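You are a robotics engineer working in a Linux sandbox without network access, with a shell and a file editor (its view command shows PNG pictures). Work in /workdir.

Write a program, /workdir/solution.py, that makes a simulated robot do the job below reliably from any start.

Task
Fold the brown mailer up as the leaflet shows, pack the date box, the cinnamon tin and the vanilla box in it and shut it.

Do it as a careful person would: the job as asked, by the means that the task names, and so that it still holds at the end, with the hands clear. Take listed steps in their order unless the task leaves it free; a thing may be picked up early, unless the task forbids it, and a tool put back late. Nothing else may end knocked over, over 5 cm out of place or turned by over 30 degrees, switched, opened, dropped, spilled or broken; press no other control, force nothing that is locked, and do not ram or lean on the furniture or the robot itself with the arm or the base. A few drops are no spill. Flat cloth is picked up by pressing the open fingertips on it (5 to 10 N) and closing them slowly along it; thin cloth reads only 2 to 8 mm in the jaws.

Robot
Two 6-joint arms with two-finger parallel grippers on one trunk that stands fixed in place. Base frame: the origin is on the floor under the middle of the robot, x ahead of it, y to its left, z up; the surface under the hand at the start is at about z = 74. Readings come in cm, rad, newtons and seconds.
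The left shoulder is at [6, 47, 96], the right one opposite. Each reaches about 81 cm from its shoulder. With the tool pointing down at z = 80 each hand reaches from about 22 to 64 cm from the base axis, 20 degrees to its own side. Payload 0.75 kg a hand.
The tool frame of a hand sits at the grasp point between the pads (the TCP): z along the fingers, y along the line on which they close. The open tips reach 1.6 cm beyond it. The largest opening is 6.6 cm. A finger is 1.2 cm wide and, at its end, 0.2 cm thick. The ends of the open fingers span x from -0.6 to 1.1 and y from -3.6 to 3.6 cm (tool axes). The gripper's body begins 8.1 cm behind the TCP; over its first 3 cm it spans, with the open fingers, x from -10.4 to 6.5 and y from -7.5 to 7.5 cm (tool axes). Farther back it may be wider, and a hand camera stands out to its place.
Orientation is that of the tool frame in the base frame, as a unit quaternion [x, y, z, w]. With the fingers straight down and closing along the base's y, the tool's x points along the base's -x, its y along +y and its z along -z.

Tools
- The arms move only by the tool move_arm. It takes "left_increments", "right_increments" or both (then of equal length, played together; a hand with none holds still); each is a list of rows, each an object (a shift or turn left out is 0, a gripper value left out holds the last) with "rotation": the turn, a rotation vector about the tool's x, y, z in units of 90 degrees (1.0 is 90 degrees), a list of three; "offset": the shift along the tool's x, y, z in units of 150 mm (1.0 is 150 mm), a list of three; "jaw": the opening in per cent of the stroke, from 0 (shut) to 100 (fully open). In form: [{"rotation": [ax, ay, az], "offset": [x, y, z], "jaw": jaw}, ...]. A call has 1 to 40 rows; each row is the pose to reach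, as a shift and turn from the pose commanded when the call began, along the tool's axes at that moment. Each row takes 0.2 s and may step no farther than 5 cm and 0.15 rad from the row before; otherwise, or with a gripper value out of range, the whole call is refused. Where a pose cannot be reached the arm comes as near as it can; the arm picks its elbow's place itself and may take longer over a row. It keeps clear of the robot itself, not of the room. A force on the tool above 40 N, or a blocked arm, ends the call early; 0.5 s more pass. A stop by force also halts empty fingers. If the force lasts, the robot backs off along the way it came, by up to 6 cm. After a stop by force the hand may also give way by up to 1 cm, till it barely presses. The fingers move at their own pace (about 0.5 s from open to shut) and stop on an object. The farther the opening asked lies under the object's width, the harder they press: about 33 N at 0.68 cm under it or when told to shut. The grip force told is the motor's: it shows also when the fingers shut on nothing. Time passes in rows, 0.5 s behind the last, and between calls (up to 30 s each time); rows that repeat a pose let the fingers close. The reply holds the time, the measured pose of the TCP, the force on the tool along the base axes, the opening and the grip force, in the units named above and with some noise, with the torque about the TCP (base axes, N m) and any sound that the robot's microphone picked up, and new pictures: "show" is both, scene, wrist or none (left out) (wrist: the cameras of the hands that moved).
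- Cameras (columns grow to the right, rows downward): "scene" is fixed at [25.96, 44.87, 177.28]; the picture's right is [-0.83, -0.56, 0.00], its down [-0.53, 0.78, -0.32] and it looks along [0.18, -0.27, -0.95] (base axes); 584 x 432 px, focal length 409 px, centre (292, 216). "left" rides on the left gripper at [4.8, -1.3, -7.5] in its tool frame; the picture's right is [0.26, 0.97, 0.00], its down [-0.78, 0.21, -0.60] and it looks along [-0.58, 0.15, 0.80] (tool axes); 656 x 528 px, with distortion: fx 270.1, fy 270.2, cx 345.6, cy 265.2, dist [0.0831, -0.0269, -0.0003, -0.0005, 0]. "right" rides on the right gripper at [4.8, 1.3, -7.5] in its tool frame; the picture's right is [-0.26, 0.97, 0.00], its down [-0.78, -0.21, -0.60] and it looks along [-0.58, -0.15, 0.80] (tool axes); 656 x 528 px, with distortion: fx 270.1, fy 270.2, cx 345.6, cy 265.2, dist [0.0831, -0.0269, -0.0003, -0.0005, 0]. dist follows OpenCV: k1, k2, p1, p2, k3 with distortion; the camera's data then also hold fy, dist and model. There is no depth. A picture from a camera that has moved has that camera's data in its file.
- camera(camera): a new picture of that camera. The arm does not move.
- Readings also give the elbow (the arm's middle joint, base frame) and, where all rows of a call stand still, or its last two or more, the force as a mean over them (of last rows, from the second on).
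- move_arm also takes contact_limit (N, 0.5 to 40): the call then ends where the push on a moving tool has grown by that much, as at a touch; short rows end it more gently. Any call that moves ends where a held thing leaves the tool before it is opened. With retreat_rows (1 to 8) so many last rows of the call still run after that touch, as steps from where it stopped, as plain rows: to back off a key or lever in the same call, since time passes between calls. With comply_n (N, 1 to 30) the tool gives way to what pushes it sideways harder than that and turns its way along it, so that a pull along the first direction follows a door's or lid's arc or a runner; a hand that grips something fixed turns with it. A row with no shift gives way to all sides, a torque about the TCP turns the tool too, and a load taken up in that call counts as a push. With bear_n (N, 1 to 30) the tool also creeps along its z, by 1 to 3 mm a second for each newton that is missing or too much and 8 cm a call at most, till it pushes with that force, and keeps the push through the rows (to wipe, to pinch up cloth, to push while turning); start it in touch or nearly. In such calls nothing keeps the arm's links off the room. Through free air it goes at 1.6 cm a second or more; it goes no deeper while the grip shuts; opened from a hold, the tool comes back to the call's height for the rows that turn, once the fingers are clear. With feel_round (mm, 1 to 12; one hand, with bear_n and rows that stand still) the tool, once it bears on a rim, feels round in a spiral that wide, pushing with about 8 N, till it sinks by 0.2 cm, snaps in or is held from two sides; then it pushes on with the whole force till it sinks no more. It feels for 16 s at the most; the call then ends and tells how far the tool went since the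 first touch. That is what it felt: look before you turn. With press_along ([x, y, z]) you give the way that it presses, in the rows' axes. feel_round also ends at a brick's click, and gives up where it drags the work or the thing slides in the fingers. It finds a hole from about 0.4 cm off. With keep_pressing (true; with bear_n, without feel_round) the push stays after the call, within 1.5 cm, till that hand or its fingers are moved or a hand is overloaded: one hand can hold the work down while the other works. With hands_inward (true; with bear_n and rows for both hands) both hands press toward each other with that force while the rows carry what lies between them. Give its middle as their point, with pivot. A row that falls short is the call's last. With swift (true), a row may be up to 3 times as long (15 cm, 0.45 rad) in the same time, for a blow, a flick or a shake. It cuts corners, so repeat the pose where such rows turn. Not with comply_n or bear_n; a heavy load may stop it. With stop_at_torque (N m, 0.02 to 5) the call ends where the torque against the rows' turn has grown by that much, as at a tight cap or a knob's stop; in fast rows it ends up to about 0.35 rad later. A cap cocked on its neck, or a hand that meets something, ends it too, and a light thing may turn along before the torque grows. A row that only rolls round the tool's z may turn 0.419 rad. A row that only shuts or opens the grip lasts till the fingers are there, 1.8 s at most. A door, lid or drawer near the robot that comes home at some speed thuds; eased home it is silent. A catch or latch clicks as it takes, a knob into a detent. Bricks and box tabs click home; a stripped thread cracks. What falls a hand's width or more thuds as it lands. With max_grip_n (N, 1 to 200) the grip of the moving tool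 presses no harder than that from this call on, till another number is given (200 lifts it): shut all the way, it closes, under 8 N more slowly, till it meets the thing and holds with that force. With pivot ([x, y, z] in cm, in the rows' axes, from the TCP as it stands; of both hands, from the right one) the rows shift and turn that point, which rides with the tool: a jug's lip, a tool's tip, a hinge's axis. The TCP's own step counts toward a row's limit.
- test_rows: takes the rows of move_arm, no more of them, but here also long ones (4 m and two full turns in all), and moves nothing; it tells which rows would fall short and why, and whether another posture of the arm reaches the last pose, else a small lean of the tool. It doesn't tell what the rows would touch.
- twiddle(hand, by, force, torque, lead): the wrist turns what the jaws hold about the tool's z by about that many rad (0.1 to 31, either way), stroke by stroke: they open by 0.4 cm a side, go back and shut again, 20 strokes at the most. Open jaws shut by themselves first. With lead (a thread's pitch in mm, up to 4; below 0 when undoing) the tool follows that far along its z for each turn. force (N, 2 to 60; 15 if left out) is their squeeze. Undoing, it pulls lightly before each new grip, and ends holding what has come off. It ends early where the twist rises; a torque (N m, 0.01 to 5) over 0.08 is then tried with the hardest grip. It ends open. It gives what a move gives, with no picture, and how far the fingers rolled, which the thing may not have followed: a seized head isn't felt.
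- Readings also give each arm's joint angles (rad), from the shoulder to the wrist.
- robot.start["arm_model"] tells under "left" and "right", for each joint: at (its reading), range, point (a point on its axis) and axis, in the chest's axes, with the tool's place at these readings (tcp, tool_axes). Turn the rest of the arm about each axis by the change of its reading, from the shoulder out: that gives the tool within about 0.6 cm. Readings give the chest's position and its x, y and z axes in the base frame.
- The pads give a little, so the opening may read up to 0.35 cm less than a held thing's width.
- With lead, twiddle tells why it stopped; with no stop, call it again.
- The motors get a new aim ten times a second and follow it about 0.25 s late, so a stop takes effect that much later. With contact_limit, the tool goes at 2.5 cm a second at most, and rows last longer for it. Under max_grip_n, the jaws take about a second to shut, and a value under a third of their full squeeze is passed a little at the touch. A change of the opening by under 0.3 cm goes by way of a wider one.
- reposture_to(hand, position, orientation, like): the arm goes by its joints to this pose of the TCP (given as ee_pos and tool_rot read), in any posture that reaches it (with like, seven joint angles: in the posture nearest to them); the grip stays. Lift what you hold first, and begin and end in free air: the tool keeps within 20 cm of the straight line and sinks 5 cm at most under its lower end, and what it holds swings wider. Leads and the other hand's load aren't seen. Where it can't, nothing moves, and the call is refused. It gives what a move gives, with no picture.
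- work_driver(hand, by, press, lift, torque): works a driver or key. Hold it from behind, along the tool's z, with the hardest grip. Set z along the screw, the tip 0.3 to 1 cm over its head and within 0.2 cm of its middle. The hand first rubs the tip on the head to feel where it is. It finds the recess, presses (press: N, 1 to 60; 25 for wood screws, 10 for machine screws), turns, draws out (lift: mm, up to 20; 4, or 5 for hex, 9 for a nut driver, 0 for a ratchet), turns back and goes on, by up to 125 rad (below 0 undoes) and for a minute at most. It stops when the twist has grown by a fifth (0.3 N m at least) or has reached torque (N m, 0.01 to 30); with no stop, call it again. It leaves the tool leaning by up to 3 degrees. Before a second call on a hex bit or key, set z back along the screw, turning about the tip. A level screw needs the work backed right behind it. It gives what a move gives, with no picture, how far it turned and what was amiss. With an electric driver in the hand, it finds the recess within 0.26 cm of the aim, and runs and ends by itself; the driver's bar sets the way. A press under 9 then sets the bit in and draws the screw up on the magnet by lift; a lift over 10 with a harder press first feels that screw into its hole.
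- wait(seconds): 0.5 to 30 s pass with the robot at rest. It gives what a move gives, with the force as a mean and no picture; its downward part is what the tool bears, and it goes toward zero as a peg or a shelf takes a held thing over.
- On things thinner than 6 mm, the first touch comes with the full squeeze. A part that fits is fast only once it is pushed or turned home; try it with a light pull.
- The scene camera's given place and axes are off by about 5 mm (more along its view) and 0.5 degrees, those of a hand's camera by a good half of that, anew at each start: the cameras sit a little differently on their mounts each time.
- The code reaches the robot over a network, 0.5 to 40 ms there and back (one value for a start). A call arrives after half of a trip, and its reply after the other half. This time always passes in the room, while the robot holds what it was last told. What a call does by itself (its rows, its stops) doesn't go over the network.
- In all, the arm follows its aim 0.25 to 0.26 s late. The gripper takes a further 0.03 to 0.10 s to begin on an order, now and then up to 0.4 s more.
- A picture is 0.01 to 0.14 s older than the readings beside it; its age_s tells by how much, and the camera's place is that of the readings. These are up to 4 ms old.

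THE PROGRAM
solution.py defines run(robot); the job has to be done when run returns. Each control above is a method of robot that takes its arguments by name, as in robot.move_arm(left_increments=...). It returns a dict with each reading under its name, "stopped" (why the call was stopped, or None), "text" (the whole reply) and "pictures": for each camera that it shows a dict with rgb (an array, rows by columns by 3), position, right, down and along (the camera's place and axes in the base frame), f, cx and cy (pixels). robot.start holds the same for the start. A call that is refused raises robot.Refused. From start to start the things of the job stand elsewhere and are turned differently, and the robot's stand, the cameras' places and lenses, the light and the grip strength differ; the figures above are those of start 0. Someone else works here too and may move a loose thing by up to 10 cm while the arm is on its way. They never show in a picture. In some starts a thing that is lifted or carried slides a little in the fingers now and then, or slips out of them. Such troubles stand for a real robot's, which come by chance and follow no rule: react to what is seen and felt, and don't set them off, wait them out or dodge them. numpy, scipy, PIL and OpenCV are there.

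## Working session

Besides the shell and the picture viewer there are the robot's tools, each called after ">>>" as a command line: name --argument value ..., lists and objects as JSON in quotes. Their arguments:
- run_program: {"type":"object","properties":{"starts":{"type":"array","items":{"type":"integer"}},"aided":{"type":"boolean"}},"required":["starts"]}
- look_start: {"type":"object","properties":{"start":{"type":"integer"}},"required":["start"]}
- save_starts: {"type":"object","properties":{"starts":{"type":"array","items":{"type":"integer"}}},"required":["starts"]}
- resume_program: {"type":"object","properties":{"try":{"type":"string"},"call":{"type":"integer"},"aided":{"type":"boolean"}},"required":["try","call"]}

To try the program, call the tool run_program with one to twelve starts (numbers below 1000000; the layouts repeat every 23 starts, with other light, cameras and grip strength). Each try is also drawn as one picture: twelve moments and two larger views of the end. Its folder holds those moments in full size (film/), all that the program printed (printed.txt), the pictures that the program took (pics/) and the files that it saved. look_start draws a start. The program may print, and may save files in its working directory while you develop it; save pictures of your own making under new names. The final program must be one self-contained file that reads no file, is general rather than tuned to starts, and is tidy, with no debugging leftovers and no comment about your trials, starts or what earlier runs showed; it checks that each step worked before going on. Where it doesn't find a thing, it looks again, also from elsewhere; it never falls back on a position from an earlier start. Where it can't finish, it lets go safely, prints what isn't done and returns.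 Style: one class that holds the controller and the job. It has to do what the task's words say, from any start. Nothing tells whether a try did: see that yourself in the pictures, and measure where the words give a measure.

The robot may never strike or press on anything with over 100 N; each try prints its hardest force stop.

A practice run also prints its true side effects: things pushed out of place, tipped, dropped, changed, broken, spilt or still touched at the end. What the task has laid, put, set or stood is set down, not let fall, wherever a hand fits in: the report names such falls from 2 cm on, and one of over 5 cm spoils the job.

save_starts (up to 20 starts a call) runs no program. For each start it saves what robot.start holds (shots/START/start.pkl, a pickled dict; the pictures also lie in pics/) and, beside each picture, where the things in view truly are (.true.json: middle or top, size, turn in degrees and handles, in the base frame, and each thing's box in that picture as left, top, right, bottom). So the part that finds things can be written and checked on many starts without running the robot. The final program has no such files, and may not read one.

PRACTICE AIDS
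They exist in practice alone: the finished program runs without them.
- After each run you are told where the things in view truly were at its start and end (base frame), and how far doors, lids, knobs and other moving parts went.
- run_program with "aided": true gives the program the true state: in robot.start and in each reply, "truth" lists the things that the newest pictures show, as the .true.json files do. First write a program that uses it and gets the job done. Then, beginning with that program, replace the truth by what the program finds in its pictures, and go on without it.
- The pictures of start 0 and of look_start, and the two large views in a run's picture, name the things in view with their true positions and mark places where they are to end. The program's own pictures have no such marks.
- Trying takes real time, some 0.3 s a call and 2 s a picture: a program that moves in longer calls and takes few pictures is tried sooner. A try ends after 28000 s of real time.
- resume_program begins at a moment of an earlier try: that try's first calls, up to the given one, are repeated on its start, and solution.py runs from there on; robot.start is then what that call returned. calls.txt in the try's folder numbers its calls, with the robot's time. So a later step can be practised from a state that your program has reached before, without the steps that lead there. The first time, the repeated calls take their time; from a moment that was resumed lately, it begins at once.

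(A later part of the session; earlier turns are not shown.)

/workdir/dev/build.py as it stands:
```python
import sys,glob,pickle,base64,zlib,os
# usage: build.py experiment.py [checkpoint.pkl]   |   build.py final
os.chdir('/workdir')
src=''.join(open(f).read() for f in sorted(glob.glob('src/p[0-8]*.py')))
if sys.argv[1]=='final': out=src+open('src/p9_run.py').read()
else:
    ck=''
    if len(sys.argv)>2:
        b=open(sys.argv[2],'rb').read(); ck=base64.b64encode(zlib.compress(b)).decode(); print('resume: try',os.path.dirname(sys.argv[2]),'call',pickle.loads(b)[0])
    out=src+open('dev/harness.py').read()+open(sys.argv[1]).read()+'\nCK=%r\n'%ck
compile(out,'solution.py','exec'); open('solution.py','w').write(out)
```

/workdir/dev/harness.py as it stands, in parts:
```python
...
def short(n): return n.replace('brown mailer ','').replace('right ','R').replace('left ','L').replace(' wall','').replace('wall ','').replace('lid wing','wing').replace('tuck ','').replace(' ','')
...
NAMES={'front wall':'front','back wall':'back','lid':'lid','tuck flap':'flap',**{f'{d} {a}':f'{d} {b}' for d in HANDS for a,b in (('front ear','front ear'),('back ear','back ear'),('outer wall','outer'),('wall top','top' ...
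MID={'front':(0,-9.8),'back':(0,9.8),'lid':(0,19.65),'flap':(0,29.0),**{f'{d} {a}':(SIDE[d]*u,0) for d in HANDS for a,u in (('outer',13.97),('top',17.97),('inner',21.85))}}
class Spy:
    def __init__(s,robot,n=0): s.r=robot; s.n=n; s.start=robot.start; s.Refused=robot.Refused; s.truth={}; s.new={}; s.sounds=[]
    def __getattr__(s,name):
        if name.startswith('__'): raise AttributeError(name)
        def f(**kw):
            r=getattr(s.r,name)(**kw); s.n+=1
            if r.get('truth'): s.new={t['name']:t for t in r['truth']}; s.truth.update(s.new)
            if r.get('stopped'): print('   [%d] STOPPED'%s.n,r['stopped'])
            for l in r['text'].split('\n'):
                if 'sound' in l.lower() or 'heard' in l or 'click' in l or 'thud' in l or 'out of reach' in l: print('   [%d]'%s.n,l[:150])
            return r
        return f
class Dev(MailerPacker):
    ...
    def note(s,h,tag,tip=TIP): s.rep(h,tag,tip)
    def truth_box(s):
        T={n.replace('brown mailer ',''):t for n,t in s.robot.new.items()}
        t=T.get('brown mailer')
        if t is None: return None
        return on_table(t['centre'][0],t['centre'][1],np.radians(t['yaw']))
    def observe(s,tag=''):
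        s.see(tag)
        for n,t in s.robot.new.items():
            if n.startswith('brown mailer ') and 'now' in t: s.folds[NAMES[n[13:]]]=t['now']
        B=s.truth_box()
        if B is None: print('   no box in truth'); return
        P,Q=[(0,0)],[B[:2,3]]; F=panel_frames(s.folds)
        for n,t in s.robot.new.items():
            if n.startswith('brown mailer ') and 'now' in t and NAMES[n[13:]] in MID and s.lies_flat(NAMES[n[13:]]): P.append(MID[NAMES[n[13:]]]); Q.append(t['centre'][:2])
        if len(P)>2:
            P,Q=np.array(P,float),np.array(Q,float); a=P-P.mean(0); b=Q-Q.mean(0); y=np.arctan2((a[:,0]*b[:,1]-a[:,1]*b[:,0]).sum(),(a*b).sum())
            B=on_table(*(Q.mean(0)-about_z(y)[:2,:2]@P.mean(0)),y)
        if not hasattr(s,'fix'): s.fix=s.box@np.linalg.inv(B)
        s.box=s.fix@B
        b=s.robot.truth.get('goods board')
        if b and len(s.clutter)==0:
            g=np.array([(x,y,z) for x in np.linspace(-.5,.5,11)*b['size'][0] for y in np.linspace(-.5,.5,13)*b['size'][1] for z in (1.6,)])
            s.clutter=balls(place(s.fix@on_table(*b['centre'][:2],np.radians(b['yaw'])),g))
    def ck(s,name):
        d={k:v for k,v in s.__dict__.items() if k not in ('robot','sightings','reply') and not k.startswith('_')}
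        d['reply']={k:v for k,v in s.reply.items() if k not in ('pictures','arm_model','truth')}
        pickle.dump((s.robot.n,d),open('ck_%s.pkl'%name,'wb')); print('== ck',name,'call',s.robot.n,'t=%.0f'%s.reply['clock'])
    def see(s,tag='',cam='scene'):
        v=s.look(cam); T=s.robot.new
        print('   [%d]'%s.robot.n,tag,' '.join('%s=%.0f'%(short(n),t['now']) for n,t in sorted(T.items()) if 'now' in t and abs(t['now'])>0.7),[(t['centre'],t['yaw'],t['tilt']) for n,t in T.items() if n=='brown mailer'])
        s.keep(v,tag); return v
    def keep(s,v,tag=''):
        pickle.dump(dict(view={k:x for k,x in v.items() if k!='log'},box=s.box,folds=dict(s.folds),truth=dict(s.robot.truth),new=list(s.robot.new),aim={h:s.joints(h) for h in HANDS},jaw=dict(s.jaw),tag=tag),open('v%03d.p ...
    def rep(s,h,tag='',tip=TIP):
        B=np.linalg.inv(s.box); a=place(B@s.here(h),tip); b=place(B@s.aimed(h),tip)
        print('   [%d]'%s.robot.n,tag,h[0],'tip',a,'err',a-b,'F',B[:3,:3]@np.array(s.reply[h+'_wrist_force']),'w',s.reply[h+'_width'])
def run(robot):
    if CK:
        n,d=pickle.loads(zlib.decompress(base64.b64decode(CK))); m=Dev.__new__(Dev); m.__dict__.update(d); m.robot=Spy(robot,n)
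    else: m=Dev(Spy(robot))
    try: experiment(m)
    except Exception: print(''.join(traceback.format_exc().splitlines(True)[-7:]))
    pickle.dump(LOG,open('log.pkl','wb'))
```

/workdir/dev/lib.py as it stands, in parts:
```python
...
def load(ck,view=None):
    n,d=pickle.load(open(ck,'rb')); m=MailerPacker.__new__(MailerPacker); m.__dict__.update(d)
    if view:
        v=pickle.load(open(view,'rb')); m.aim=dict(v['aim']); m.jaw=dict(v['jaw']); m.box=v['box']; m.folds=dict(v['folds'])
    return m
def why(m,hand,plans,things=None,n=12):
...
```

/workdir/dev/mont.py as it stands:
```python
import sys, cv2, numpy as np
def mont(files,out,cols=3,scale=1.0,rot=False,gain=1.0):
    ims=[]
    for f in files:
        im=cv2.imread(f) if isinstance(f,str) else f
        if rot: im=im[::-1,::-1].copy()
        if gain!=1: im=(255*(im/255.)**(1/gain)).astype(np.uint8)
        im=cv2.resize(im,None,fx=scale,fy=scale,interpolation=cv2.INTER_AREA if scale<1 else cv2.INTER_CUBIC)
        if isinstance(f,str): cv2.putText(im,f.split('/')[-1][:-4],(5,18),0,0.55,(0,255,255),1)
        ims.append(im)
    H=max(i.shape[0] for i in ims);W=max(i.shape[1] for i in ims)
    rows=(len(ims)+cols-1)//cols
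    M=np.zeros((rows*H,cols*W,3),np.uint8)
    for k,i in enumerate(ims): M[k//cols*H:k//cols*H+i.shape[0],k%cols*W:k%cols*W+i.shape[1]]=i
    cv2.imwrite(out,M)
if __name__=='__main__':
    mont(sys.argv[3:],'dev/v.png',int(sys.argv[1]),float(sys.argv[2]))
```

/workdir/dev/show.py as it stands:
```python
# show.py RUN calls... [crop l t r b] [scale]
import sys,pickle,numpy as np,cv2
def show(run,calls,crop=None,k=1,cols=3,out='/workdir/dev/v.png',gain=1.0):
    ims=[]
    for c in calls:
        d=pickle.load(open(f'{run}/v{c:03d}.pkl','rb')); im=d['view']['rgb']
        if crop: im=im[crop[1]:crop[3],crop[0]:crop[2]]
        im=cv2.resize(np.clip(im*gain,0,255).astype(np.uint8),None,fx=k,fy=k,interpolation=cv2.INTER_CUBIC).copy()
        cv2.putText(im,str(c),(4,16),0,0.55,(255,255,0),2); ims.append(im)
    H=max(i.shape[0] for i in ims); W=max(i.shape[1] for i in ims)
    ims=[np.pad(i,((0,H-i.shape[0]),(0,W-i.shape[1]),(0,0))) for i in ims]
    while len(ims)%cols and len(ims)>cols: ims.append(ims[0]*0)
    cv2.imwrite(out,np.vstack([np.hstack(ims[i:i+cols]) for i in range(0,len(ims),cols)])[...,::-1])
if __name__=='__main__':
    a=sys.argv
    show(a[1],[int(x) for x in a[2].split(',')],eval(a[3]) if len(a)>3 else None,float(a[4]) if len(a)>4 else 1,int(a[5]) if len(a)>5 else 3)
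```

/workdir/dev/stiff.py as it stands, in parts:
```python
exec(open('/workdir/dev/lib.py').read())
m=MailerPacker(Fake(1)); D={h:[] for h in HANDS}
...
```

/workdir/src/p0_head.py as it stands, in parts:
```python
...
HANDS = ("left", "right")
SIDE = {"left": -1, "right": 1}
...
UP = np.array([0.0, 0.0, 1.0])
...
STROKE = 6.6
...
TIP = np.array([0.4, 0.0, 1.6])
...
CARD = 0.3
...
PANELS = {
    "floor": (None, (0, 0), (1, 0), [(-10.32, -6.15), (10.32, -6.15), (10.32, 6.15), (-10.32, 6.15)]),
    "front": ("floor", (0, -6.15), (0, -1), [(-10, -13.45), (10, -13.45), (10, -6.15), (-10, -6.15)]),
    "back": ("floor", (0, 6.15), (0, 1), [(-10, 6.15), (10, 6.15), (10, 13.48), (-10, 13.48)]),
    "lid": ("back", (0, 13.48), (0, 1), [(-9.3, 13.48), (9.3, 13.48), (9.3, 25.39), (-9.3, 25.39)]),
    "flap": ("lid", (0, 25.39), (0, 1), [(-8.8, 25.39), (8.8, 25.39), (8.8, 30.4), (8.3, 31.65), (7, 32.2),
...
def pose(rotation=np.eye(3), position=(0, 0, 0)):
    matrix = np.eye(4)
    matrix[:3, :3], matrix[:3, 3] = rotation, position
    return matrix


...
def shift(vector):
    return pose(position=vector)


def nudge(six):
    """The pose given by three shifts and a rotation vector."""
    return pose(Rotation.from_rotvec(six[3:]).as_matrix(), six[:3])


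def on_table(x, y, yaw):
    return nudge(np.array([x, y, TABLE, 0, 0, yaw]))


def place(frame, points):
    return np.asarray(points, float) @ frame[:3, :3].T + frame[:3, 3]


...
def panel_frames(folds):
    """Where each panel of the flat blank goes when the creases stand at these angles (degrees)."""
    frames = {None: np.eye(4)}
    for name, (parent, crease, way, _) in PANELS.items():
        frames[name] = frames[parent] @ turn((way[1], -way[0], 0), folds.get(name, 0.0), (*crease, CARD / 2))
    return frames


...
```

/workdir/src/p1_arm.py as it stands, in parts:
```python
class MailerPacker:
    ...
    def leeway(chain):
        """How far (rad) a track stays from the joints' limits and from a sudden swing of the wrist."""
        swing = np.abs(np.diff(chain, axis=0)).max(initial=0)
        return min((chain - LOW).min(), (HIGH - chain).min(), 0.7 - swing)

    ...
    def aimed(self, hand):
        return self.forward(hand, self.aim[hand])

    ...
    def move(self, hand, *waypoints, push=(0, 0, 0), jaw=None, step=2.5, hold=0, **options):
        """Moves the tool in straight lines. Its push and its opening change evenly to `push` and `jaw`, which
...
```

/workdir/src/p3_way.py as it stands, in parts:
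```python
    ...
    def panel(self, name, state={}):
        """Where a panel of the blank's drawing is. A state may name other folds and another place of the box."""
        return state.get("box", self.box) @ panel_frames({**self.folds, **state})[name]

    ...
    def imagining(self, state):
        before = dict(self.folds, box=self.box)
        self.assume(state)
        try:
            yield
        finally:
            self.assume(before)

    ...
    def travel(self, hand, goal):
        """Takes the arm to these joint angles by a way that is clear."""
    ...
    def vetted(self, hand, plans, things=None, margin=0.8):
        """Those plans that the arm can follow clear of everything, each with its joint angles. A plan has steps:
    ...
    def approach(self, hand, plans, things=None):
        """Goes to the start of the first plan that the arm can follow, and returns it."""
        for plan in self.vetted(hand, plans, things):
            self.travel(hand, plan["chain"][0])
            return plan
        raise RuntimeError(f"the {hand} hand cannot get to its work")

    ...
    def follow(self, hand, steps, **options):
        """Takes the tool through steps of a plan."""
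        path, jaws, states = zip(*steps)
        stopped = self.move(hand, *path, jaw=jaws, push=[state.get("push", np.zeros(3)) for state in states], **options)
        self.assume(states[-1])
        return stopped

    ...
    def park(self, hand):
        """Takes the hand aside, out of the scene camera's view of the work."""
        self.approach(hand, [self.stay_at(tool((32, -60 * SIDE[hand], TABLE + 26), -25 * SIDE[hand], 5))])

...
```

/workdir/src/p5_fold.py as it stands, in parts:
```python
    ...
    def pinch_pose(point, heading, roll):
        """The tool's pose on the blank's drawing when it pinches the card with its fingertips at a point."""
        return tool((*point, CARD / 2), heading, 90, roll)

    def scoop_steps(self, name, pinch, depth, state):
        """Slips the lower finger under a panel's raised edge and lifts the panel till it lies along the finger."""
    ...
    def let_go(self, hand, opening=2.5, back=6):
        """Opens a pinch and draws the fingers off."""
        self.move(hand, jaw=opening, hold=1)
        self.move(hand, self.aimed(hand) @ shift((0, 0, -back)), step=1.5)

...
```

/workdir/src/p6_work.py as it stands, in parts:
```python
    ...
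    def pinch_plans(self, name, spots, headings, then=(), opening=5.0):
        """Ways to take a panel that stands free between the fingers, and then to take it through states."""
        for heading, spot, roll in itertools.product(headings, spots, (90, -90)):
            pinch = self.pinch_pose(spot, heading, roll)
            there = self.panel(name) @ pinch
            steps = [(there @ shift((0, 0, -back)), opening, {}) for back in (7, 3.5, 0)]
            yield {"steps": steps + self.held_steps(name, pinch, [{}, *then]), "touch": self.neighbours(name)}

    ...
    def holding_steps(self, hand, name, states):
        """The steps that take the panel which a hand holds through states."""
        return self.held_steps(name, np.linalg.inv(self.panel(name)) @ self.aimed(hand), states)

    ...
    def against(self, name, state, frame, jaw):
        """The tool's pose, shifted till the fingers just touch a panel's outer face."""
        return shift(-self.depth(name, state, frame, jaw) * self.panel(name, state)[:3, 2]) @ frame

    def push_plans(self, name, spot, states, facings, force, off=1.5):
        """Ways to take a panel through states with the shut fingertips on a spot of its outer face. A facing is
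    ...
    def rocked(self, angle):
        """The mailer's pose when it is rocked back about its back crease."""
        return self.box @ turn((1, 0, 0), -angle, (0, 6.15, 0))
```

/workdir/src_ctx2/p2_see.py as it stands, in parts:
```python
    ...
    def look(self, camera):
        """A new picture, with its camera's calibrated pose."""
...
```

```bash
cd /workdir; python3 - <<'E'
p='/workdir/dev/harness.py'; s=open(p).read()
a=s.index("MID={"); b=s.index("class Spy")
s=s[:a]+"""MID={'floor':(0,0),'front':(0,-9.78),'back':(0,9.82),'lid':(0,19.45),'flap':(0,28.8),**{f'{d} {a}':(SIDE[d]*u,v) for d in HANDS for a,u,v in (('outer',14,0),('top',17.98,0),('inner',21.91,0),('front ear',12.76,-9.68),('back ear',12.76,9.68),('wing',11.9,19.48))}}
"""+s[b:]
a=s.index("    def observe("); b=s.index("        b=s.robot.truth.get('goods board')")
s=s[:a]+"""    def true_state(s):
        T={('floor' if n=='brown mailer' else NAMES.get(n[13:])):t for n,t in s.robot.new.items() if n.startswith('brown mailer')}; T.pop(None,None)
        folds=dict(s.folds,**{n:t['now'] for n,t in T.items() if 'now' in t}); F=panel_frames(folds)
        def known(n): return n in ('floor',None) or (n in T and known(PANELS[n][0]))
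        ns=[n for n in T]; W=np.array([1 if known(n) else 0.15 for n in ns])[:,None]
        P=np.array([place(F[n],(*MID[n],0.15)) for n in ns]); Q=np.array([T[n]['centre'] for n in ns])+(0,0,0.04)
        B0=np.linalg.inv(s.fix)@s.box if hasattr(s,'fix') else s.box
        x=least_squares(lambda x:np.r_[(W*(place(B0@nudge(x),P)-Q)).ravel(),0.01*x[:3],0.1*x[3:]],np.zeros(6)).x
        return B0@nudge(x),folds
    def observe(s,tag='',cam='scene'):
        s.see(tag,cam); B,s.folds=s.true_state()
        if not hasattr(s,'fix'): s.fix=s.box@np.linalg.inv(B)
        s.box=s.fix@B
"""+s[b:]
a=s.index("    def see("); b=s.index("        s.keep(v,tag); return v")
s=s[:a]+"""    def see(s,tag='',cam='scene'):
        v=s.look(cam); T=s.robot.new; o=''
        if hasattr(s,'fix') and sum(n.startswith('brown') for n in T)>2:
            D=np.linalg.inv(s.box)@s.fix@s.true_state()[0]; o='| box off %s %s'%(D[:3,3].round(1),np.degrees(Rotation.from_matrix(D[:3,:3]).as_rotvec()).round())
        print('   [%d]'%s.robot.n,tag,' '.join('%s=%.0f'%(short(n),t['now']) for n,t in sorted(T.items()) if 'now' in t and abs(t['now'])>1.5),o)
"""+s[b:]
a=s.index("    def truth_box("); b=s.index("    def true_state(")
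s=s[:a]+s[b:]
s=s.replace("m.__dict__.update(d); m.robot","d.pop('pinch',None); m.__dict__.update(d); m.robot")
open(p,'w').write(s)
p='/workdir/dev/lib.py'; s=open(p).read()
s=s.replace("m.__dict__.update(d)\n","d.pop('pinch',None); m.__dict__.update(d)\n")
open(p,'w').write(s)
p='/workdir/src/p6_work.py'; s=open(p).read()
s+='''
    def ear_push_plans(self, side, wall):
        ear, sign = f"{side} {wall} ear", 1 if wall == "back" else -1
        inward, toward = 90 + 90 * SIDE[side], -SIDE[side] * sign
        facings = [((inward + toward * first, tilt, roll), (inward + toward * last, tilt, roll))
                   for last, first, tilt, roll in itertools.product((45, 30, 60), (-10, -25, 0), (50, 60, 40), (0, 180, 90, -90))]
        states = [{ear: angle} for angle in np.linspace(self.folds[ear], 160, 9)]
        return self.push_plans(ear, (14.6 * SIDE[side], 10.2 * sign), states, facings, 2.0)

    def roll_plans(self, side):
        """Ways to stand a side's outer wall up, to roll its inner wall over and to squeeze the two together."""
        sign, (outer, top, inner) = SIDE[side], (f"{side} {name}" for name in ("outer", "top", "inner"))
        rolled = (self.folds[top] + self.folds[inner]) / 2
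        states = [{outer: angle} for angle in np.linspace(self.folds[outer], 90, 5)]
        states += [{outer: 90, top: angle, inner: angle} for angle in np.linspace(rolled, 90, 10)[1:]]
        for v, skew, roll in itertools.product((-1, -2, 0), (0, 12, 24), (90, -90)):
            steps = []
            for state in states:
                wall = self.panel(outer, state)
                spot = place(self.panel(inner, state), (22.8 * sign, v, 0))
                across = place(np.linalg.inv(wall), spot)[2]
                roll_angle = state.get(top, 0)
                jaw = min(STROKE * (state[outer] - self.folds[outer]) / (90 - self.folds[outer]),
                          across + np.interp(roll_angle, (45, 55, 80), (9, 1.5, 0)))
                facing = wall @ self.pinch_pose((0, 0), 90 + sign * (90 - skew), roll)
                lead = TIP + (0, np.sign(facing[:3, 1] @ wall[:3, 2]) * jaw / 2, 0)
                frame = pose(facing[:3, :3], spot) @ shift(-lead)
                if roll_angle < 30:
                    frame = self.against(inner, state, frame, jaw)
                steps.append((frame, jaw, dict(state, push=2.5 * (roll_angle < 70) * self.panel(inner, state)[:3, 2])))
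            near = shift(-1.5 * self.panel(inner)[:3, 2]) @ steps[0][0]
            yield {"steps": [(near @ shift((0, 0, -5)), 0, {}), (near, 0, {})] + steps,
                   "touch": [outer, top, inner, f"{side} front ear", f"{side} back ear"]}

    def flap_plans(self, side):
        """Ways to scoop up a side's flap and to raise it."""
        sign, outer, inner = SIDE[side], f"{side} outer", f"{side} inner"
        for angle, entry, roll in itertools.product((45, 55), (0, 15, -15), (90, -90)):
            pinch = self.pinch_pose((22.5 * sign, -2.5), 90 + 90 * sign + entry, roll)
            under = shift((STROKE - CARD) / 2 * UP) @ pinch
            steps = self.scoop_steps(inner, pinch, 3.0, {outer: angle})[:3]
            tip = TIP - (0, np.sign(steps[0][0][2, 1]) * STROKE / 2, 0)
            for raised in np.arange(5, 86, 10):
                frame = self.panel(inner, {outer: max(raised, angle)}) @ under
                spot = place(self.panel(inner, {outer: raised}), (sign * np.interp(raised, (0, angle), (24.3, 22.5)), -2.5, 0))
                steps.append((pose(frame[:3, :3], spot) @ shift(-tip), STROKE, {outer: raised}))
            yield {"steps": steps, "touch": [outer, f"{side} top", inner]}
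'''
open(p,'w').write(s)
E
cat > dev/a.py <<'E'
from lib import *
m=load('/workdir/runs/035_start1/ck_onback.pkl'); m0=dict(m.folds)
m.folds=dict(m0,front=92,back=67)
m.box=on_table(36,22,np.radians(-95))
p=next(m.vetted('left',m.pinch_plans('front',[(-2,-10.6)],[70]))); m.aim['left']=p['chain'][-1]; m.jaw['left']=0
why(m,'right',m.pinch_plans('front',[(7.3,-10.6)],[140,130]))
p=next(m.vetted('right',m.pinch_plans('front',[(7.3,-10.6)],[140,130]))); m.aim['right']=p['chain'][-1]; m.jaw['right']=0
for wall in ('back','front'):
    t=time.time(); p=next(m.vetted('left',m.ear_push_plans('left',wall),margin=0.5),None); print(wall,p and (p['path'][0][:3,2],p['path'][-1][:3,2],m.leeway(p['chain'])),time.time()-t)
    if not p: why(m,'left',m.ear_push_plans('left',wall))
    m.folds[f'left {wall} ear']=80
with m.imagining({'box':m.rocked(16),'front':76}): why(m,'left',m.flap_plans('left'),n=4)
m.folds['left outer']=33
why(m,'left',m.roll_plans('left'),n=6)
E
cd dev; python3 a.py
```

```text
z [ 0.04  0.77 -0.64] lee 0.31 clear [4.9 3.5 2.1 2.1]
z [ 0.04  0.77 -0.64] lee 0.31 clear [4.9 3.5 2.1 2.1]
z [ 0.04  0.77 -0.64] lee 0.31 clear [5.4 3.9 1.3 1.3]
z [ 0.04  0.77 -0.64] lee 0.31 clear [5.4 3.9 1.3 1.3]
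z [ 0.03  0.64 -0.77] lee 0.29 clear [6.4 4.8 3.2 3.2]
z [ 0.03  0.64 -0.77] lee 0.29 clear [6.4 4.8 3.2 3.2]
z [ 0.03  0.64 -0.77] lee 0.28 clear [6.2 3.6 1.7 1.7]
z [ 0.03  0.64 -0.77] lee 0.28 clear [6.2 3.6 1.7 1.7]
back (array([-0.2 , -0.74, -0.64]), array([ 0.49, -0.59, -0.64]), np.float64(0.3993734502010786)) 0.20841622352600098
front (array([ 0.06, -0.64, -0.77]), array([-0.37, -0.53, -0.77]), np.float64(0.45491206474751356)) 2.2799875736236572
  lee -0.40 step 11 joint 5 swing 0.19
  lee 0.03 step 11 joint 3 swing 0.19
z [-0.28 -0.06 -0.96] lee 0.51 clear [8.8 3.8 3.8 6.3 6.3 6.3 5.9 5.5 5.5 5.  4.6 4.4]
  lee -0.39 step 11 joint 5 swing 0.19
  lee -0.47 step 11 joint 5 swing 0.24
  lee -0.04 step 11 joint 3 swing 0.24
z [-0.02 -0.08 -1.  ] lee 0.46 clear [9.  4.1 4.1 6.4 6.1 5.6 5.2 4.8 4.8 4.3 3.9 3.7]
  lee -0.46 step 11 joint 5 swing 0.24
  lee -0.37 step 11 joint 5 swing 0.17
z [-0.52 -0.04 -0.85] lee 0.08 clear [8.  3.  3.  5.2 4.8 4.3 3.9 3.5 3.5 3.5 3.5 3.5]
z [-0.52 -0.04 -0.85] lee 0.38 clear [7.6 2.6 2.6 5.3 5.9 5.  4.6 4.4 3.5 3.  2.9 2.9]
  lee -0.37 step 11 joint 5 swing 0.16
  lee -0.56 step 11 joint 5 swing 0.44
  lee -0.14 step 6 joint 3 swing 0.44
z [-0. -0. -1.] lee 0.27 clear [6.3 3.5 4.8 5.7 5.7 5.3 4.3 4.2 4.1 3.6 3.1 2.6 2.2 1.7 1.5 1.3]
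  lee -0.55 step 11 joint 5 swing 0.43
  lee -0.39 step 15 joint 3 swing 0.62
z [ 0.21 -0.02 -0.98] lee 0.10 clear [5.8 3.1 4.4 4.9 4.9 4.9 4.9 5.2 5.5 5.  4.4 3.8 3.2 2.7 2.4 2.2]
  lee -0.33 step 4 joint 2 swing 1.03
  lee -0.57 step 11 joint 5 swing 0.45
  lee -0.14 step 6 joint 3 swing 0.45
z [-0. -0. -1.] lee 0.25 clear [6.3 3.5 4.8 5.7 5.8 5.3 5.  4.9 4.1 3.7 3.4 3.1 2.9 2.4 2.1 2.1]
  lee -0.56 step 11 joint 5 swing 0.45
  lee -0.41 step 15 joint 3 swing 0.64
z [ 0.21 -0.02 -0.98] lee 0.08 clear [5.8 3.1 4.4 5.1 5.1 5.  4.9 4.8 4.6 4.1 3.5 2.9 2.3 1.8 1.5 1.3]
  lee -0.35 step 4 joint 2 swing 1.05
  lee -0.55 step 11 joint 5 swing 0.43
  lee -0.14 step 6 joint 3 swing 0.43
z [-0. -0. -1.] lee 0.28 clear [6.3 3.5 4.8 5.7 5.7 5.8 3.5 3.5 3.2 3.  2.4 2.  1.6 1.2 0.7 0.7]
  lee -0.54 step 11 joint 5 swing 0.42
  lee -0.37 step 15 joint 3 swing 0.60
z [ 0.21 -0.02 -0.98] lee 0.11 clear [5.8 3.1 4.4 4.7 4.7 4.7 4.7 5.  5.3 5.  4.5 3.9 3.5 3.2 2.6 2.2]
```

```bash
cd /workdir; cat > dev/e13.py <<'E'
def ears(m,h):
    for wall in ('back','front'):
        ear=f'{h} {wall} ear'
        P=next(m.vetted(h,m.ear_push_plans(h,wall),margin=0.5)); m.travel(h,P['chain'][0]); m.move(h,jaw=0); S=P['steps']
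        m.follow(h,S[1:6],step=1.2,hold=1); m.rep(h,str(round(S[5][2][ear]))); m.see()
        m.follow(h,S[6:],step=1.2,hold=1); m.rep(h,'160'); m.see(); m.robot.wait(seconds=12); m.see()
        m.follow(h,[(p,j,{ear:s[ear]}) for p,j,s in S[5:-1][::-1]],step=1.5); m.move(h,m.aimed(h)@shift((0,0,-7))); m.observe('ear done')
def experiment(m):
    m.observe(); tilt=np.degrees(np.arccos(m.box[2,2]))
    then=[{'front':np.interp(k,(0,1),(0,100)),'box':m.rocked(-tilt*k)} for k in np.linspace(0,1,9)[1:]]
    S=m.pinch('left',m.pinch_plans('front',[(-2,-10.6)],[70,80],then,6.6)); m.rep('left','pinched'); m.see()
    m.follow('left',S[:4],step=1.5,hold=1); m.rep('left','half'); m.see()
    m.follow('left',S[4:],step=1.5,hold=1); m.rep('left','down'); m.see(); m.ck('front')
    m.follow('left',m.holding_steps('left','front',[{'front':91,'box':on_table(36,22,np.radians(-95))}]),step=1.5,hold=1); m.observe('station')
    m.pinch('right',m.pinch_plans('front',[(7.3,-10.6)],[140,130])); m.rep('right','pinched')
    m.let_go('left',4,6); m.move('right',push=-12*UP,hold=1); m.rep('right','press'); m.park('left'); m.observe('held'); m.ck('held')
    ears(m,'left'); m.ck('ears')
    flat=m.box; A=m.aimed('right'); m.move('right',shift(3.5*UP)@A,step=1,hold=1); m.park('left'); m.observe('lifted')
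    P=m.approach('left',m.flap_plans('left')); S=P['steps']; m.follow('left',S[1:2],step=1.5); m.follow('left',S[2:5],step=0.8,hold=1); m.rep('left','under'); m.see()
    m.move('right',A,push=-15*UP,step=1,hold=1); m.box=flat; m.folds['front']=91; m.folds['left outer']=0
    S=next(m.vetted('left',m.flap_plans('left')))['steps']; m.see('lowered')
    m.follow('left',S[5:8],step=1,hold=1); m.rep('left','45'); m.see()
    m.follow('left',S[8:],step=1,hold=1); m.rep('left','85'); m.see(); m.see('','left'); m.ck('raised')
E
python3 dev/build.py dev/e13.py runs/035_start1/ck_onback.pkl
```

```text
resume: try runs/035_start1 call 130
```

>>> resume_program --try "runs/035_start1" --call 130 --aided true

```text
start 1: the program ran to its end; ended at 281 s after 68 calls; force stops 0; side effects: kit box front is still touched; kit box left inner is still touched; picture: runs/036_start1/film.png
truly, at the start (base frame, cm): brown mailer middle [34.6, 19.7, 74.1], turned -80.0 degrees; date box middle [52.7, -15.7, 76.4], turned 149.0 degrees; brown mailer inside top [35.0, 19.8, 74.3], turned -80.0 degrees; cinnamon tin middle [48.8, -23.3, 76.4], turned 153.0 degrees; vanilla box middle [45.2, -30.1, 76.4], turned 156.0 degrees; brown mailer right inner wall middle [38.5, -1.8, 74.1], turned to 0.0 degrees (shut 90.0, open 0.0); brown mailer right wall top middle [37.8, 2.0, 74.1], turned to 0.0 degrees (shut 90.0, open 0.0); brown mailer right outer wall middle [37.1, 6.0, 74.1], turned to -0.0 degrees (shut 90.0, open 0.0); brown mailer front wall middle [25.0, 18.0, 74.1], turned to 0.0 degrees (shut 90.0, open 0.0); brown mailer right front ear middle [27.4, 5.4, 74.1], turned to -0.0 degrees (shut 90.0, open 0.0); goods board middle [49.0, -22.8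, 74.8], turned 152.0 degrees; brown mailer back wall middle [44.2, 21.5, 74.1], turned to -0.0 degrees (shut 90.0, open 0.0); brown mailer right back ear middle [46.4, 8.9, 74.1], turned to 0.0 degrees (shut 90.0, open 0.0); brown mailer left front ear middle [22.8, 30.5, 74.1], turned to -0.0 degrees (shut 90.0, open 0.0); brown mailer left outer wall middle [32.1, 33.5, 74.1], turned to 0.0 degrees (shut 90.0, open 0.0); brown mailer left back ear middle [41.8, 34.0, 74.1], turned to 0.0 degrees (shut 90.0, open 0.0)
truly, at the end (base frame, cm): brown mailer middle [36.9, 21.7, 74.1], turned -96.0 degrees; date box middle [52.7, -15.7, 76.4], turned 149.0 degrees; brown mailer inside top [37.3, 21.6, 74.3], turned -96.0 degrees; cinnamon tin middle [48.8, -23.3, 76.4], turned 153.0 degrees; vanilla box middle [45.2, -30.1, 76.4], turned 156.0 degrees; brown mailer right front ear middle [29.4, 9.6, 77.7], turned to 0.7 degrees (shut 90.0, open 0.0); brown mailer left inner wall middle [38.1, 33.3, 85.6], turned to 5.9 degrees (shut 90.0, open 0.0); brown mailer left wall top middle [38.1, 33.4, 81.7], turned to 6.5 degrees (shut 90.0, open 0.0); brown mailer front wall middle [30.7, 22.3, 77.8], turned to 88.4 degrees (shut 90.0, open 0.0); brown mailer right outer wall middle [35.5, 7.7, 74.2], turned to 0.5 degrees (shut 90.0, open 0.0); brown mailer left front ear middle [34.3, 31.3, 77.7], turned to 103.1 degrees (shut 90.0, open 0.0); brown mailer left outer wall middle [38.0, 32.6, 77.8], turned to 78.9 degrees (shut 90.0, open 0.0); brown mailer left back ear middle [42.7, 30.8, 78.4], turned to 95.5 degrees (shut 90.0, open 0.0); brown mailer right wall top middle [35.1, 3.8, 74.2], turned to 0.3 degrees (shut 90.0, open 0.0); brown mailer left lid wing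 middle [49.0, 32.4, 86.6], turned to 0.0 degrees (shut 90.0, open 0.0); brown mailer right back ear middle [43.2, 8.2, 77.4], turned to -4.5 degrees (shut 90.0, open 0.0)
truly, parts that move: brown mailer right inner wall turns from 90 (shut) to 0 (open) degrees: 0 at the start, -0.1 to 0 on the way, -0.1 at the end; brown mailer right wall top turns from 90 (shut) to 0 (open) degrees: 0 at the start, 0 to 0.4 on the way, 0.3 at the end; brown mailer right outer wall turns from 90 (shut) to 0 (open) degrees: -0 at the start, -0 to 0.9 on the way, 0.5 at the end; brown mailer front wall turns from 90 (shut) to 0 (open) degrees: 0 at the start, 0 to 97.2 on the way, 88.4 at the end; brown mailer right front ear turns from 90 (shut) to 0 (open) degrees: -0 at the start, -0 to 0.8 on the way, 0.7 at the end; brown mailer back wall turns from 90 (shut) to 0 (open) degrees: -0 at the start, -0 to 92.5 on the way, 68.5 at the end; brown mailer right back ear turns from 90 (shut) to 0 (open) degrees: 0 at the start, -7 to 0 on the way, -4.5 at the end; brown mailer left front ear turns from 90 (shut) to 0 (open) degrees: -0 at the start, -0 to 172 on the way, 103.1 at the end
 w 0.19
   [154] press r tip [ 6.94 -6.18  4.68] err [-0.36  0.02  0.08] F [ 7.62 -3.17 16.39] w 0.19
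   [157] held back=66 front=89 Rbackear=-4 | box off [-0.1  0.1  0. ] [ 0. -0. -1.]
== ck held call 157 t=204
   [162] 72 l tip [-12.06   3.94   5.25] err [-0.09  0.02 -0.28] F [-4.11  3.79 -1.  ] w 0.0
   [163]  back=92 front=89 Lbackear=59 | box off [-0.1  0.   0. ] [-0.  0. -0.]
   [164] 160 l tip [-6.    6.04  4.54] err [-0.2   0.02 -0.08] F [-0.38 -1.54  1.7 ] w 0.0
   [165]  back=67 front=89 Lbackear=159 Rbackear=-4 | box off [-0.1  0.  -0. ] [-0. -0. -0.]
   [167]  back=67 front=89 Lbackear=160 Rbackear=-4 | box off [-0.1  0.   0. ] [-0. -0. -0.]
   [170] ear done front=89 Lbackear=96 Rbackear=-4 | box off [-0.1  0.1  0. ] [ 0. -0. -0.]
   [174] left hand out of reach, approached as far as the arm can: row 5 (row 5: the arm would meet the robot's body; short by 0.4 cm and 0.0 rad)
   [174] 61 l tip [-14.97  -8.49   4.48] err [0. 0. 0.] F [-0.57  0.86  1.4 ] w 0.0
   [175]  front=89 Lbackear=96 Rbackear=-4 | box off [-0.  0. -0.] [ 0.  0. -0.]
   [176] 160 l tip [-5.57 -4.43  4.31] err [ 0.27 -0.21  0.06] F [-1.08 -0.29  0.6 ] w 0.0
   [177]  back=67 front=88 Lbackear=96 Rbackear=-4 | box off [ 0.1  0.3 -0. ] [-0.  0. -1.]
   [179]  back=67 front=88 Lbackear=96 Rbackear=-4 | box off [ 0.1  0.3 -0. ] [-0. -0. -1.]
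   [182] ear done front=88 Lbackear=96 Lfrontear=103 Rbackear=-4 | box off [ 0.1  0.3 -0. ] [-0.  0. -1.]
== ck ears call 182 t=259
   [187] lifted back=68 front=76 Lbackear=96 Lfrontear=103 Rbackear=-4 | box off [ 0.4 -0.7  1.5] [-13.   1.   2.]
   [190] under l tip [-21.14  -2.57   5.59] err [-0.31 -0.07 -0.31] F [-2.33 -0.26 -1.94] w 6.6
   [191]  front=76 Lbackear=96 Lfrontear=103 Linner=6 Louter=10 Ltop=7 Rbackear=-4 | box off [-0.  0.  0.] [-1. -0. -0.]
   [193] lowered front=88 Lbackear=96 Lfrontear=103 Linner=8 Louter=19 Ltop=8 Rbackear=-4 | box off [ 0.3 -0.2 -0. ] [ 0. -0.  1.]
   [194] 45 l tip [-16.81  -2.59  10.75] err [-0.28 -0.09 -0.27] F [-1.56  2.45 -1.8 ] w 6.59
   [195]  front=88 Lbackear=96 Lfrontear=103 Linner=7 Louter=37 Ltop=8 Rbackear=-4 | box off [ 0.3 -0.2 -0. ] [ 0. -0.  0.]
   [196] 85 l tip [-8.35 -2.46 12.53] err [-0.26  0.04  0.06] F [-1.75 -2.5   1.3 ] w 6.59
   [197]  front=88 Lbackear=96 Linner=6 Louter=79 Rbackear=-4 | box off [ 0.3 -0.2 -0. ] [-0.  0.  1.]
   [198]  front=88 Lbackear=96 Lfrontear=103 Linner=6 Louter=79 Ltop=6 Rbackear=-4 | box off [ 0.3 -0.2 -0. ] [-0. -0.  1.]
== ck raised call 198 t=281
```

```bash
cd /workdir; head -16 runs/036_start1/printed.txt; ls runs/036_start1 | tr '\n' ' '; python3 dev/show.py runs/036_start1 131,157,163,165,177,191,195,197 "(150,110,420,380)" 1.2 4; cp dev/v.png dev/v2.png;  python3 dev/show.py runs/036_start1 198 None 1 1
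```

```text
   [131]  back=66 Lbackear=19 | box off [-0.2  0.2  0.9] [ 1. -4.  1.]
   [139] pinched l tip [ -1.98 -10.74   0.29] err [ 0.02 -0.14  0.07] F [-1.25 -0.79 -2.26] w 0.2
   [140]  back=66 Lbackear=19 | box off [ 0. -0. -0.] [ 0.  0. -0.]
   [141] half l tip [-1.75 -9.18  3.83] err [ 0.25 -0.17  0.27] F [ 0.14 -3.32  2.13] w 0.21
   [142]  back=66 front=43 Lbackear=19 Rbackear=-3 | box off [0.2 0.2 0.2] [-2. -0.  0.]
   [143] down l tip [-1.87 -5.26  4.71] err [0.13 0.11 0.18] F [-1.11 -2.    2.4 ] w 0.24
   [144]  back=66 front=97 Lbackear=19 Rbackear=-4 | box off [ 0.1  0.2 -0.1] [-0.  0. -1.]
== ck front call 144 t=188
   [146] station back=66 front=89 Lbackear=19 Rbackear=-4 | box off [-0.1  0.2  0. ] [-0.  0.  1.]
   [151] pinched r tip [ 7.02 -6.16  4.75] err [-0.28  0.05  0.15] F [ 3.07 -1.01  2.8 ] w 0.19
   [154] press r tip [ 6.94 -6.18  4.68] err [-0.36  0.02  0.08] F [ 7.62 -3.17 16.39] w 0.19
   [157] held back=66 front=89 Rbackear=-4 | box off [-0.1  0.1  0. ] [ 0. -0. -1.]
== ck held call 157 t=204
   [162] 72 l tip [-12.06   3.94   5.25] err [-0.09  0.02 -0.28] F [-4.11  3.79 -1.  ] w 0.0
   [163]  back=92 front=89 Lbackear=59 | box off [-0.1  0.   0. ] [-0.  0. -0.]
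   [164] 160 l tip [-6.    6.04  4.54] err [-0.2   0.02 -0.08] F [-0.38 -1.54  1.7 ] w 0.0
calls.txt ck_ears.pkl ck_front.pkl ck_held.pkl ck_raised.pkl film film.png log.pkl pics printed.txt solution.py v131.pkl v140.pkl v142.pkl v144.pkl v146.pkl v157.pkl v163.pkl v165.pkl v167.pkl v170.pkl v175.pkl v177.pkl v179.pkl v182.pkl v187.pkl v191.pkl v193.pkl v195.pkl v197.pkl v198.pkl 
```

View /workdir/dev/v2.png

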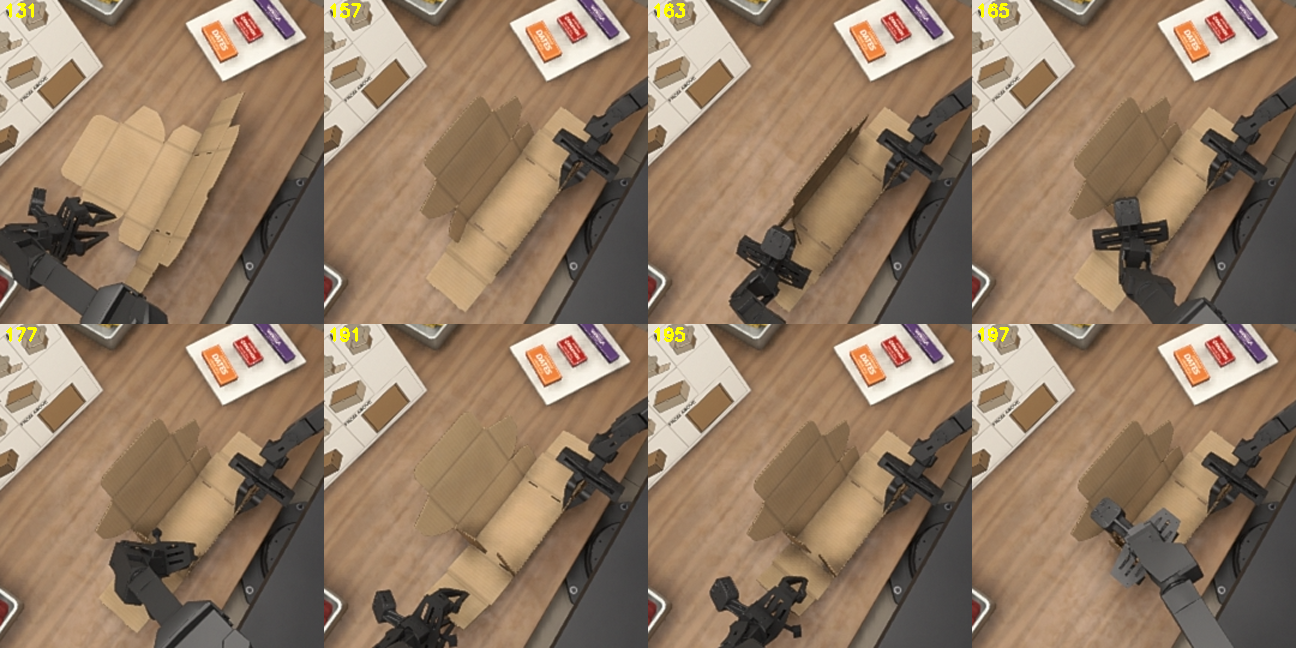

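```bash
cd /workdir; cat > dev/e14.py <<'E'
def experiment(m):
    h='left'; m.robot.wait(seconds=6)
    with m.imagining({'left outer':0}): S=next(m.vetted(h,m.flap_plans(h)))['steps']
    m.follow(h,S[6:-1][::-1],step=1.5,hold=1); m.move(h,m.aimed(h)@shift((0,0,-7))); m.park(h); m.observe('sprung'); m.ck('sprung')
    P=m.approach(h,m.roll_plans(h)); S=P['steps']; m.move(h,jaw=0)
    m.follow(h,S[1:7],step=1.2,hold=1); m.rep(h,'up'); m.see()
    for k in range(7,16):
        m.follow(h,S[k:k+1],step=0.8,hold=1)
        if k>=9: m.rep(h,'roll %d'%S[k][2]['left top']); m.see('',h)
    m.move(h,jaw=0,hold=4); m.rep(h,'shut'); m.see('',h); m.see(); m.ck('squeezed')
    m.let_go(h,4,8); m.see('',h); m.park(h); m.observe('after'); m.ck('rolled')
E
python3 dev/build.py dev/e14.py runs/036_start1/ck_raised.pkl
```

```text
resume: try runs/036_start1 call 198
```

>>> resume_program --try "runs/036_start1" --call 198 --aided true

```text
start 1: the program ran to its end; ended at 319 s after 33 calls; force stops 2, the hardest at 49 N; side effects: kit box front is still touched; picture: runs/037_start1/film.png
truly, at the start (base frame, cm): brown mailer middle [34.6, 19.7, 74.1], turned -80.0 degrees; date box middle [52.7, -15.7, 76.4], turned 149.0 degrees; brown mailer inside top [35.0, 19.8, 74.3], turned -80.0 degrees; cinnamon tin middle [48.8, -23.3, 76.4], turned 153.0 degrees; vanilla box middle [45.2, -30.1, 76.4], turned 156.0 degrees; brown mailer right inner wall middle [38.5, -1.8, 74.1], turned to 0.0 degrees (shut 90.0, open 0.0); brown mailer right wall top middle [37.8, 2.0, 74.1], turned to 0.0 degrees (shut 90.0, open 0.0); brown mailer right outer wall middle [37.1, 6.0, 74.1], turned to -0.0 degrees (shut 90.0, open 0.0); brown mailer front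 wall middle [25.0, 18.0, 74.1], turned to 0.0 degrees (shut 90.0, open 0.0); brown mailer right front ear middle [27.4, 5.4, 74.1], turned to -0.0 degrees (shut 90.0, open 0.0); goods board middle [49.0, -22.8, 74.8], turned 152.0 degrees; brown mailer back wall middle [44.2, 21.5, 74.1], turned to -0.0 degrees (shut 90.0, open 0.0); brown mailer right back ear middle [46.4, 8.9, 74.1], turned to 0.0 degrees (shut 90.0, open 0.0); brown mailer left front ear middle [22.8, 30.5, 74.1], turned to -0.0 degrees (shut 90.0, open 0.0); brown mailer left outer wall middle [32.1, 33.5, 74.1], turned to 0.0 degrees (shut 90.0, open 0.0); brown mailer left back ear middle [41.8, 34.0, 74.1], turned to 0.0 degrees (shut 90.0, open 0.0)
truly, at the end (base frame, cm): brown mailer middle [37.0, 21.9, 74.3], turned -95.0 degrees; date box middle [52.7, -15.7, 76.4], turned 149.0 degrees; brown mailer inside top [37.4, 21.8, 74.5], turned -95.0 degrees; cinnamon tin middle [48.8, -23.3, 76.4], turned 153.0 degrees; vanilla box middle [45.2, -30.1, 76.4], turned 156.0 degrees; brown mailer right front ear middle [29.7, 9.6, 77.7], turned to 0.7 degrees (shut 90.0, open 0.0); brown mailer front wall middle [30.7, 22.4, 78.0], turned to 87.6 degrees (shut 90.0, open 0.0); brown mailer right outer wall middle [35.8, 7.9, 74.2], turned to 0.9 degrees (shut 90.0, open 0.0); brown mailer right wall top middle [35.5, 4.0, 74.2], turned to 0.3 degrees (shut 90.0, open 0.0); brown mailer right back ear middle [43.5, 8.5, 77.3], turned to -4.6 degrees (shut 90.0, open 0.0); brown mailer right inner wall middle [35.1, 0.0, 74.2], turned to -0.1 degrees (shut 90.0, open 0.0); brown mailer back wall middle [44.5, 21.2, 77.7], turned to 69.1 degrees (shut 90.0, open 0.0); brown mailer left front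 ear middle [34.3, 31.5, 78.1], turned to 101.9 degrees (shut 90.0, open 0.0); brown mailer right lid wing middle [46.8, 8.9, 86.6], turned to 1.0 degrees (shut 90.0, open 0.0); brown mailer lid middle [47.9, 20.8, 86.7], turned to -0.0 degrees (shut 90.0, open 0.0); brown mailer left back ear middle [42.7, 31.3, 78.7], turned to 90.4 degrees (shut 90.0, open 0.0)
truly, parts that move: brown mailer right inner wall turns from 90 (shut) to 0 (open) degrees: 0 at the start, -0.1 to 0 on the way, -0.1 at the end; brown mailer right wall top turns from 90 (shut) to 0 (open) degrees: 0 at the start, 0 to 0.4 on the way, 0.3 at the end; brown mailer right outer wall turns from 90 (shut) to 0 (open) degrees: -0 at the start, -0 to 1.2 on the way, 0.9 at the end; brown mailer front wall turns from 90 (shut) to 0 (open) degrees: 0 at the start, 0 to 97.5 on the way, 87.6 at the end; brown mailer right front ear turns from 90 (shut) to 0 (open) degrees: -0 at the start, -0 to 0.8 on the way, 0.7 at the end; brown mailer back wall turns from 90 (shut) to 0 (open) degrees: -0 at the start, -0 to 92.5 on the way, 69.1 at the end; brown mailer right back ear turns from 90 (shut) to 0 (open) degrees: 0 at the start, -4.6 to 0 on the way, -4.6 at the end; brown mailer left front ear turns from 90 (shut) to 0 (open) degrees: -0 at the start, -0 to 171.5 on the way, 101.9 at the end
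[-8.81 -0.85  8.95] err [-0.05  0.15  0.12] F [-1.45  1.68  3.6 ] w 6.59
   [213]  back=69 front=89 Lbackear=100 Lfrontear=102 Linner=21 Louter=91 Ltop=56 Rbackear=-5 | box off [-0.1  0.  -0. ] [-0.  0. -0.]
   [214] roll 50 l tip [-8.75 -0.85  7.39] err [-0.1   0.15  0.19] F [-1.13  2.61  5.8 ] w 6.59
   [215]  back=68 front=88 Lbackear=98 Lfrontear=102 Linner=50 Louter=91 Ltop=48 Rbackear=-5 | box off [-0.1  0.   0. ] [-0.  0.  0.]
   [216] roll 60 l tip [-8.77 -0.9   5.93] err [-0.05  0.1   0.29] F [-0.52 -0.85  7.4 ] w 5.87
   [217]  back=68 front=88 Lbackear=94 Lfrontear=102 Linner=85 Louter=91 Ltop=33 Rbackear=-5 | box off [-0.1  0.  -0. ] [ 0. -0.  0.]
   [218] roll 70 l tip [-8.3  -0.76  5.38] err [0.58 0.24 1.05] F [-0.41 -6.46 23.5 ] w 4.46
   [219]  back=68 front=88 Lbackear=93 Lfrontear=102 Linner=100 Louter=91 Ltop=25 Rbackear=-5 | box off [-0.1  0.   0. ] [-0.  0.  0.]
   [220] STOPPED stopped in row 3 (left hand): the force on the tool passed its limit at 46 N (the readings are from after the stop); the commanded pose is now the measured one
   [220] roll 80 l tip [-8.41 -0.73  5.31] err [0. 0. 0.] F [-2.02 -0.98  4.8 ] w 4.19
   [221]  back=68 front=88 Lbackear=91 Lfrontear=102 Linner=107 Louter=90 Ltop=20 Rbackear=-5 | box off [-0.1  0.   0. ] [-0.  0. -0.]
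   [222] STOPPED stopped in row 5 (left hand): the force on the tool passed its limit at 49 N (the readings are from after the stop); the commanded pose is now the measured one
   [222] roll 90 l tip [-8.48 -0.53  5.24] err [0. 0. 0.] F [-1.46 -0.43  5.5 ] w 4.17
   [223]  back=69 front=88 Lbackear=89 Lfrontear=102 Linner=108 Louter=90 Ltop=19 Rbackear=-5 | box off [-0.   0.3  0. ] [-0. -0. -0.]
   [224] shut l tip [-8.46 -0.55  5.31] err [ 0.02 -0.02  0.07] F [ 0.71 -1.14  2.  ] w 4.17
   [225]  back=69 front=88 Lbackear=89 Lfrontear=102 Linner=108 Louter=90 Ltop=19 Rbackear=-5 | box off [-0.   0.3  0. ] [-0.  0. -0.]
   [226]  back=69 front=88 Lbackear=89 Lfrontear=102 Linner=108 Louter=90 Ltop=19 Rbackear=-5 | box off [-0.   0.3  0. ] [-0.  0. -0.]
== ck squeezed call 226 t=314
   [228] STOPPED stopped in row 5 (left hand): the held thing left the tool; the commanded pose is now the measured one
   [229]  back=69 front=88 Lbackear=90 Lfrontear=102 Linner=66 Louter=89 Ltop=29 Rbackear=-5 | box off [-0.2  0.2  0.2] [-0.  1.  0.]
   [231] after back=69 front=88 Lbackear=90 Lfrontear=102 Linner=61 Louter=51 Rbackear=-5 | box off [-0.2  0.2  0.2] [-0.  1.  0.]
== ck rolled call 231 t=318
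```

```bash
cd /workdir; head -12 runs/037_start1/printed.txt; python3 dev/show.py runs/037_start1 211,213,215,217,221,229 "(150,60,656,528)" 0.85 3
```

```text
   [203] sprung back=69 front=89 Lbackear=95 Lfrontear=102 Louter=42 Rbackear=-4 | box off [ 0.2 -0.3 -0. ] [-0. -0.  1.]
== ck sprung call 203 t=293
   [206] up l tip [-14.37  -0.96  12.7 ] err [0.39 0.04 0.03] F [-0.82 -2.08 -0.4 ] w 6.58
   [207]  front=89 Lbackear=95 Lfrontear=102 Linner=5 Louter=88 Ltop=5 Rbackear=-4 | box off [-0.1  0.   0. ] [ 0.  0. -0.]
   [210] roll 30 l tip [-9.5  -0.88 10.38] err [-0.09  0.12  0.04] F [-2.51 -2.23  3.  ] w 6.57
   [211]  back=69 front=89 Lbackear=97 Lfrontear=102 Linner=13 Louter=91 Ltop=45 Rbackear=-5 | box off [-0.1  0.   0. ] [-0.  0. -0.]
   [212] roll 40 l tip [-8.81 -0.85  8.95] err [-0.05  0.15  0.12] F [-1.45  1.68  3.6 ] w 6.59
   [213]  back=69 front=89 Lbackear=100 Lfrontear=102 Linner=21 Louter=91 Ltop=56 Rbackear=-5 | box off [-0.1  0.  -0. ] [-0.  0. -0.]
   [214] roll 50 l tip [-8.75 -0.85  7.39] err [-0.1   0.15  0.19] F [-1.13  2.61  5.8 ] w 6.59
   [215]  back=68 front=88 Lbackear=98 Lfrontear=102 Linner=50 Louter=91 Ltop=48 Rbackear=-5 | box off [-0.1  0.   0. ] [-0.  0.  0.]
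   [216] roll 60 l tip [-8.77 -0.9   5.93] err [-0.05  0.1   0.29] F [-0.52 -0.85  7.4 ] w 5.87
   [217]  back=68 front=88 Lbackear=94 Lfrontear=102 Linner=85 Louter=91 Ltop=33 Rbackear=-5 | box off [-0.1  0.  -0. ] [ 0. -0.  0.]
```

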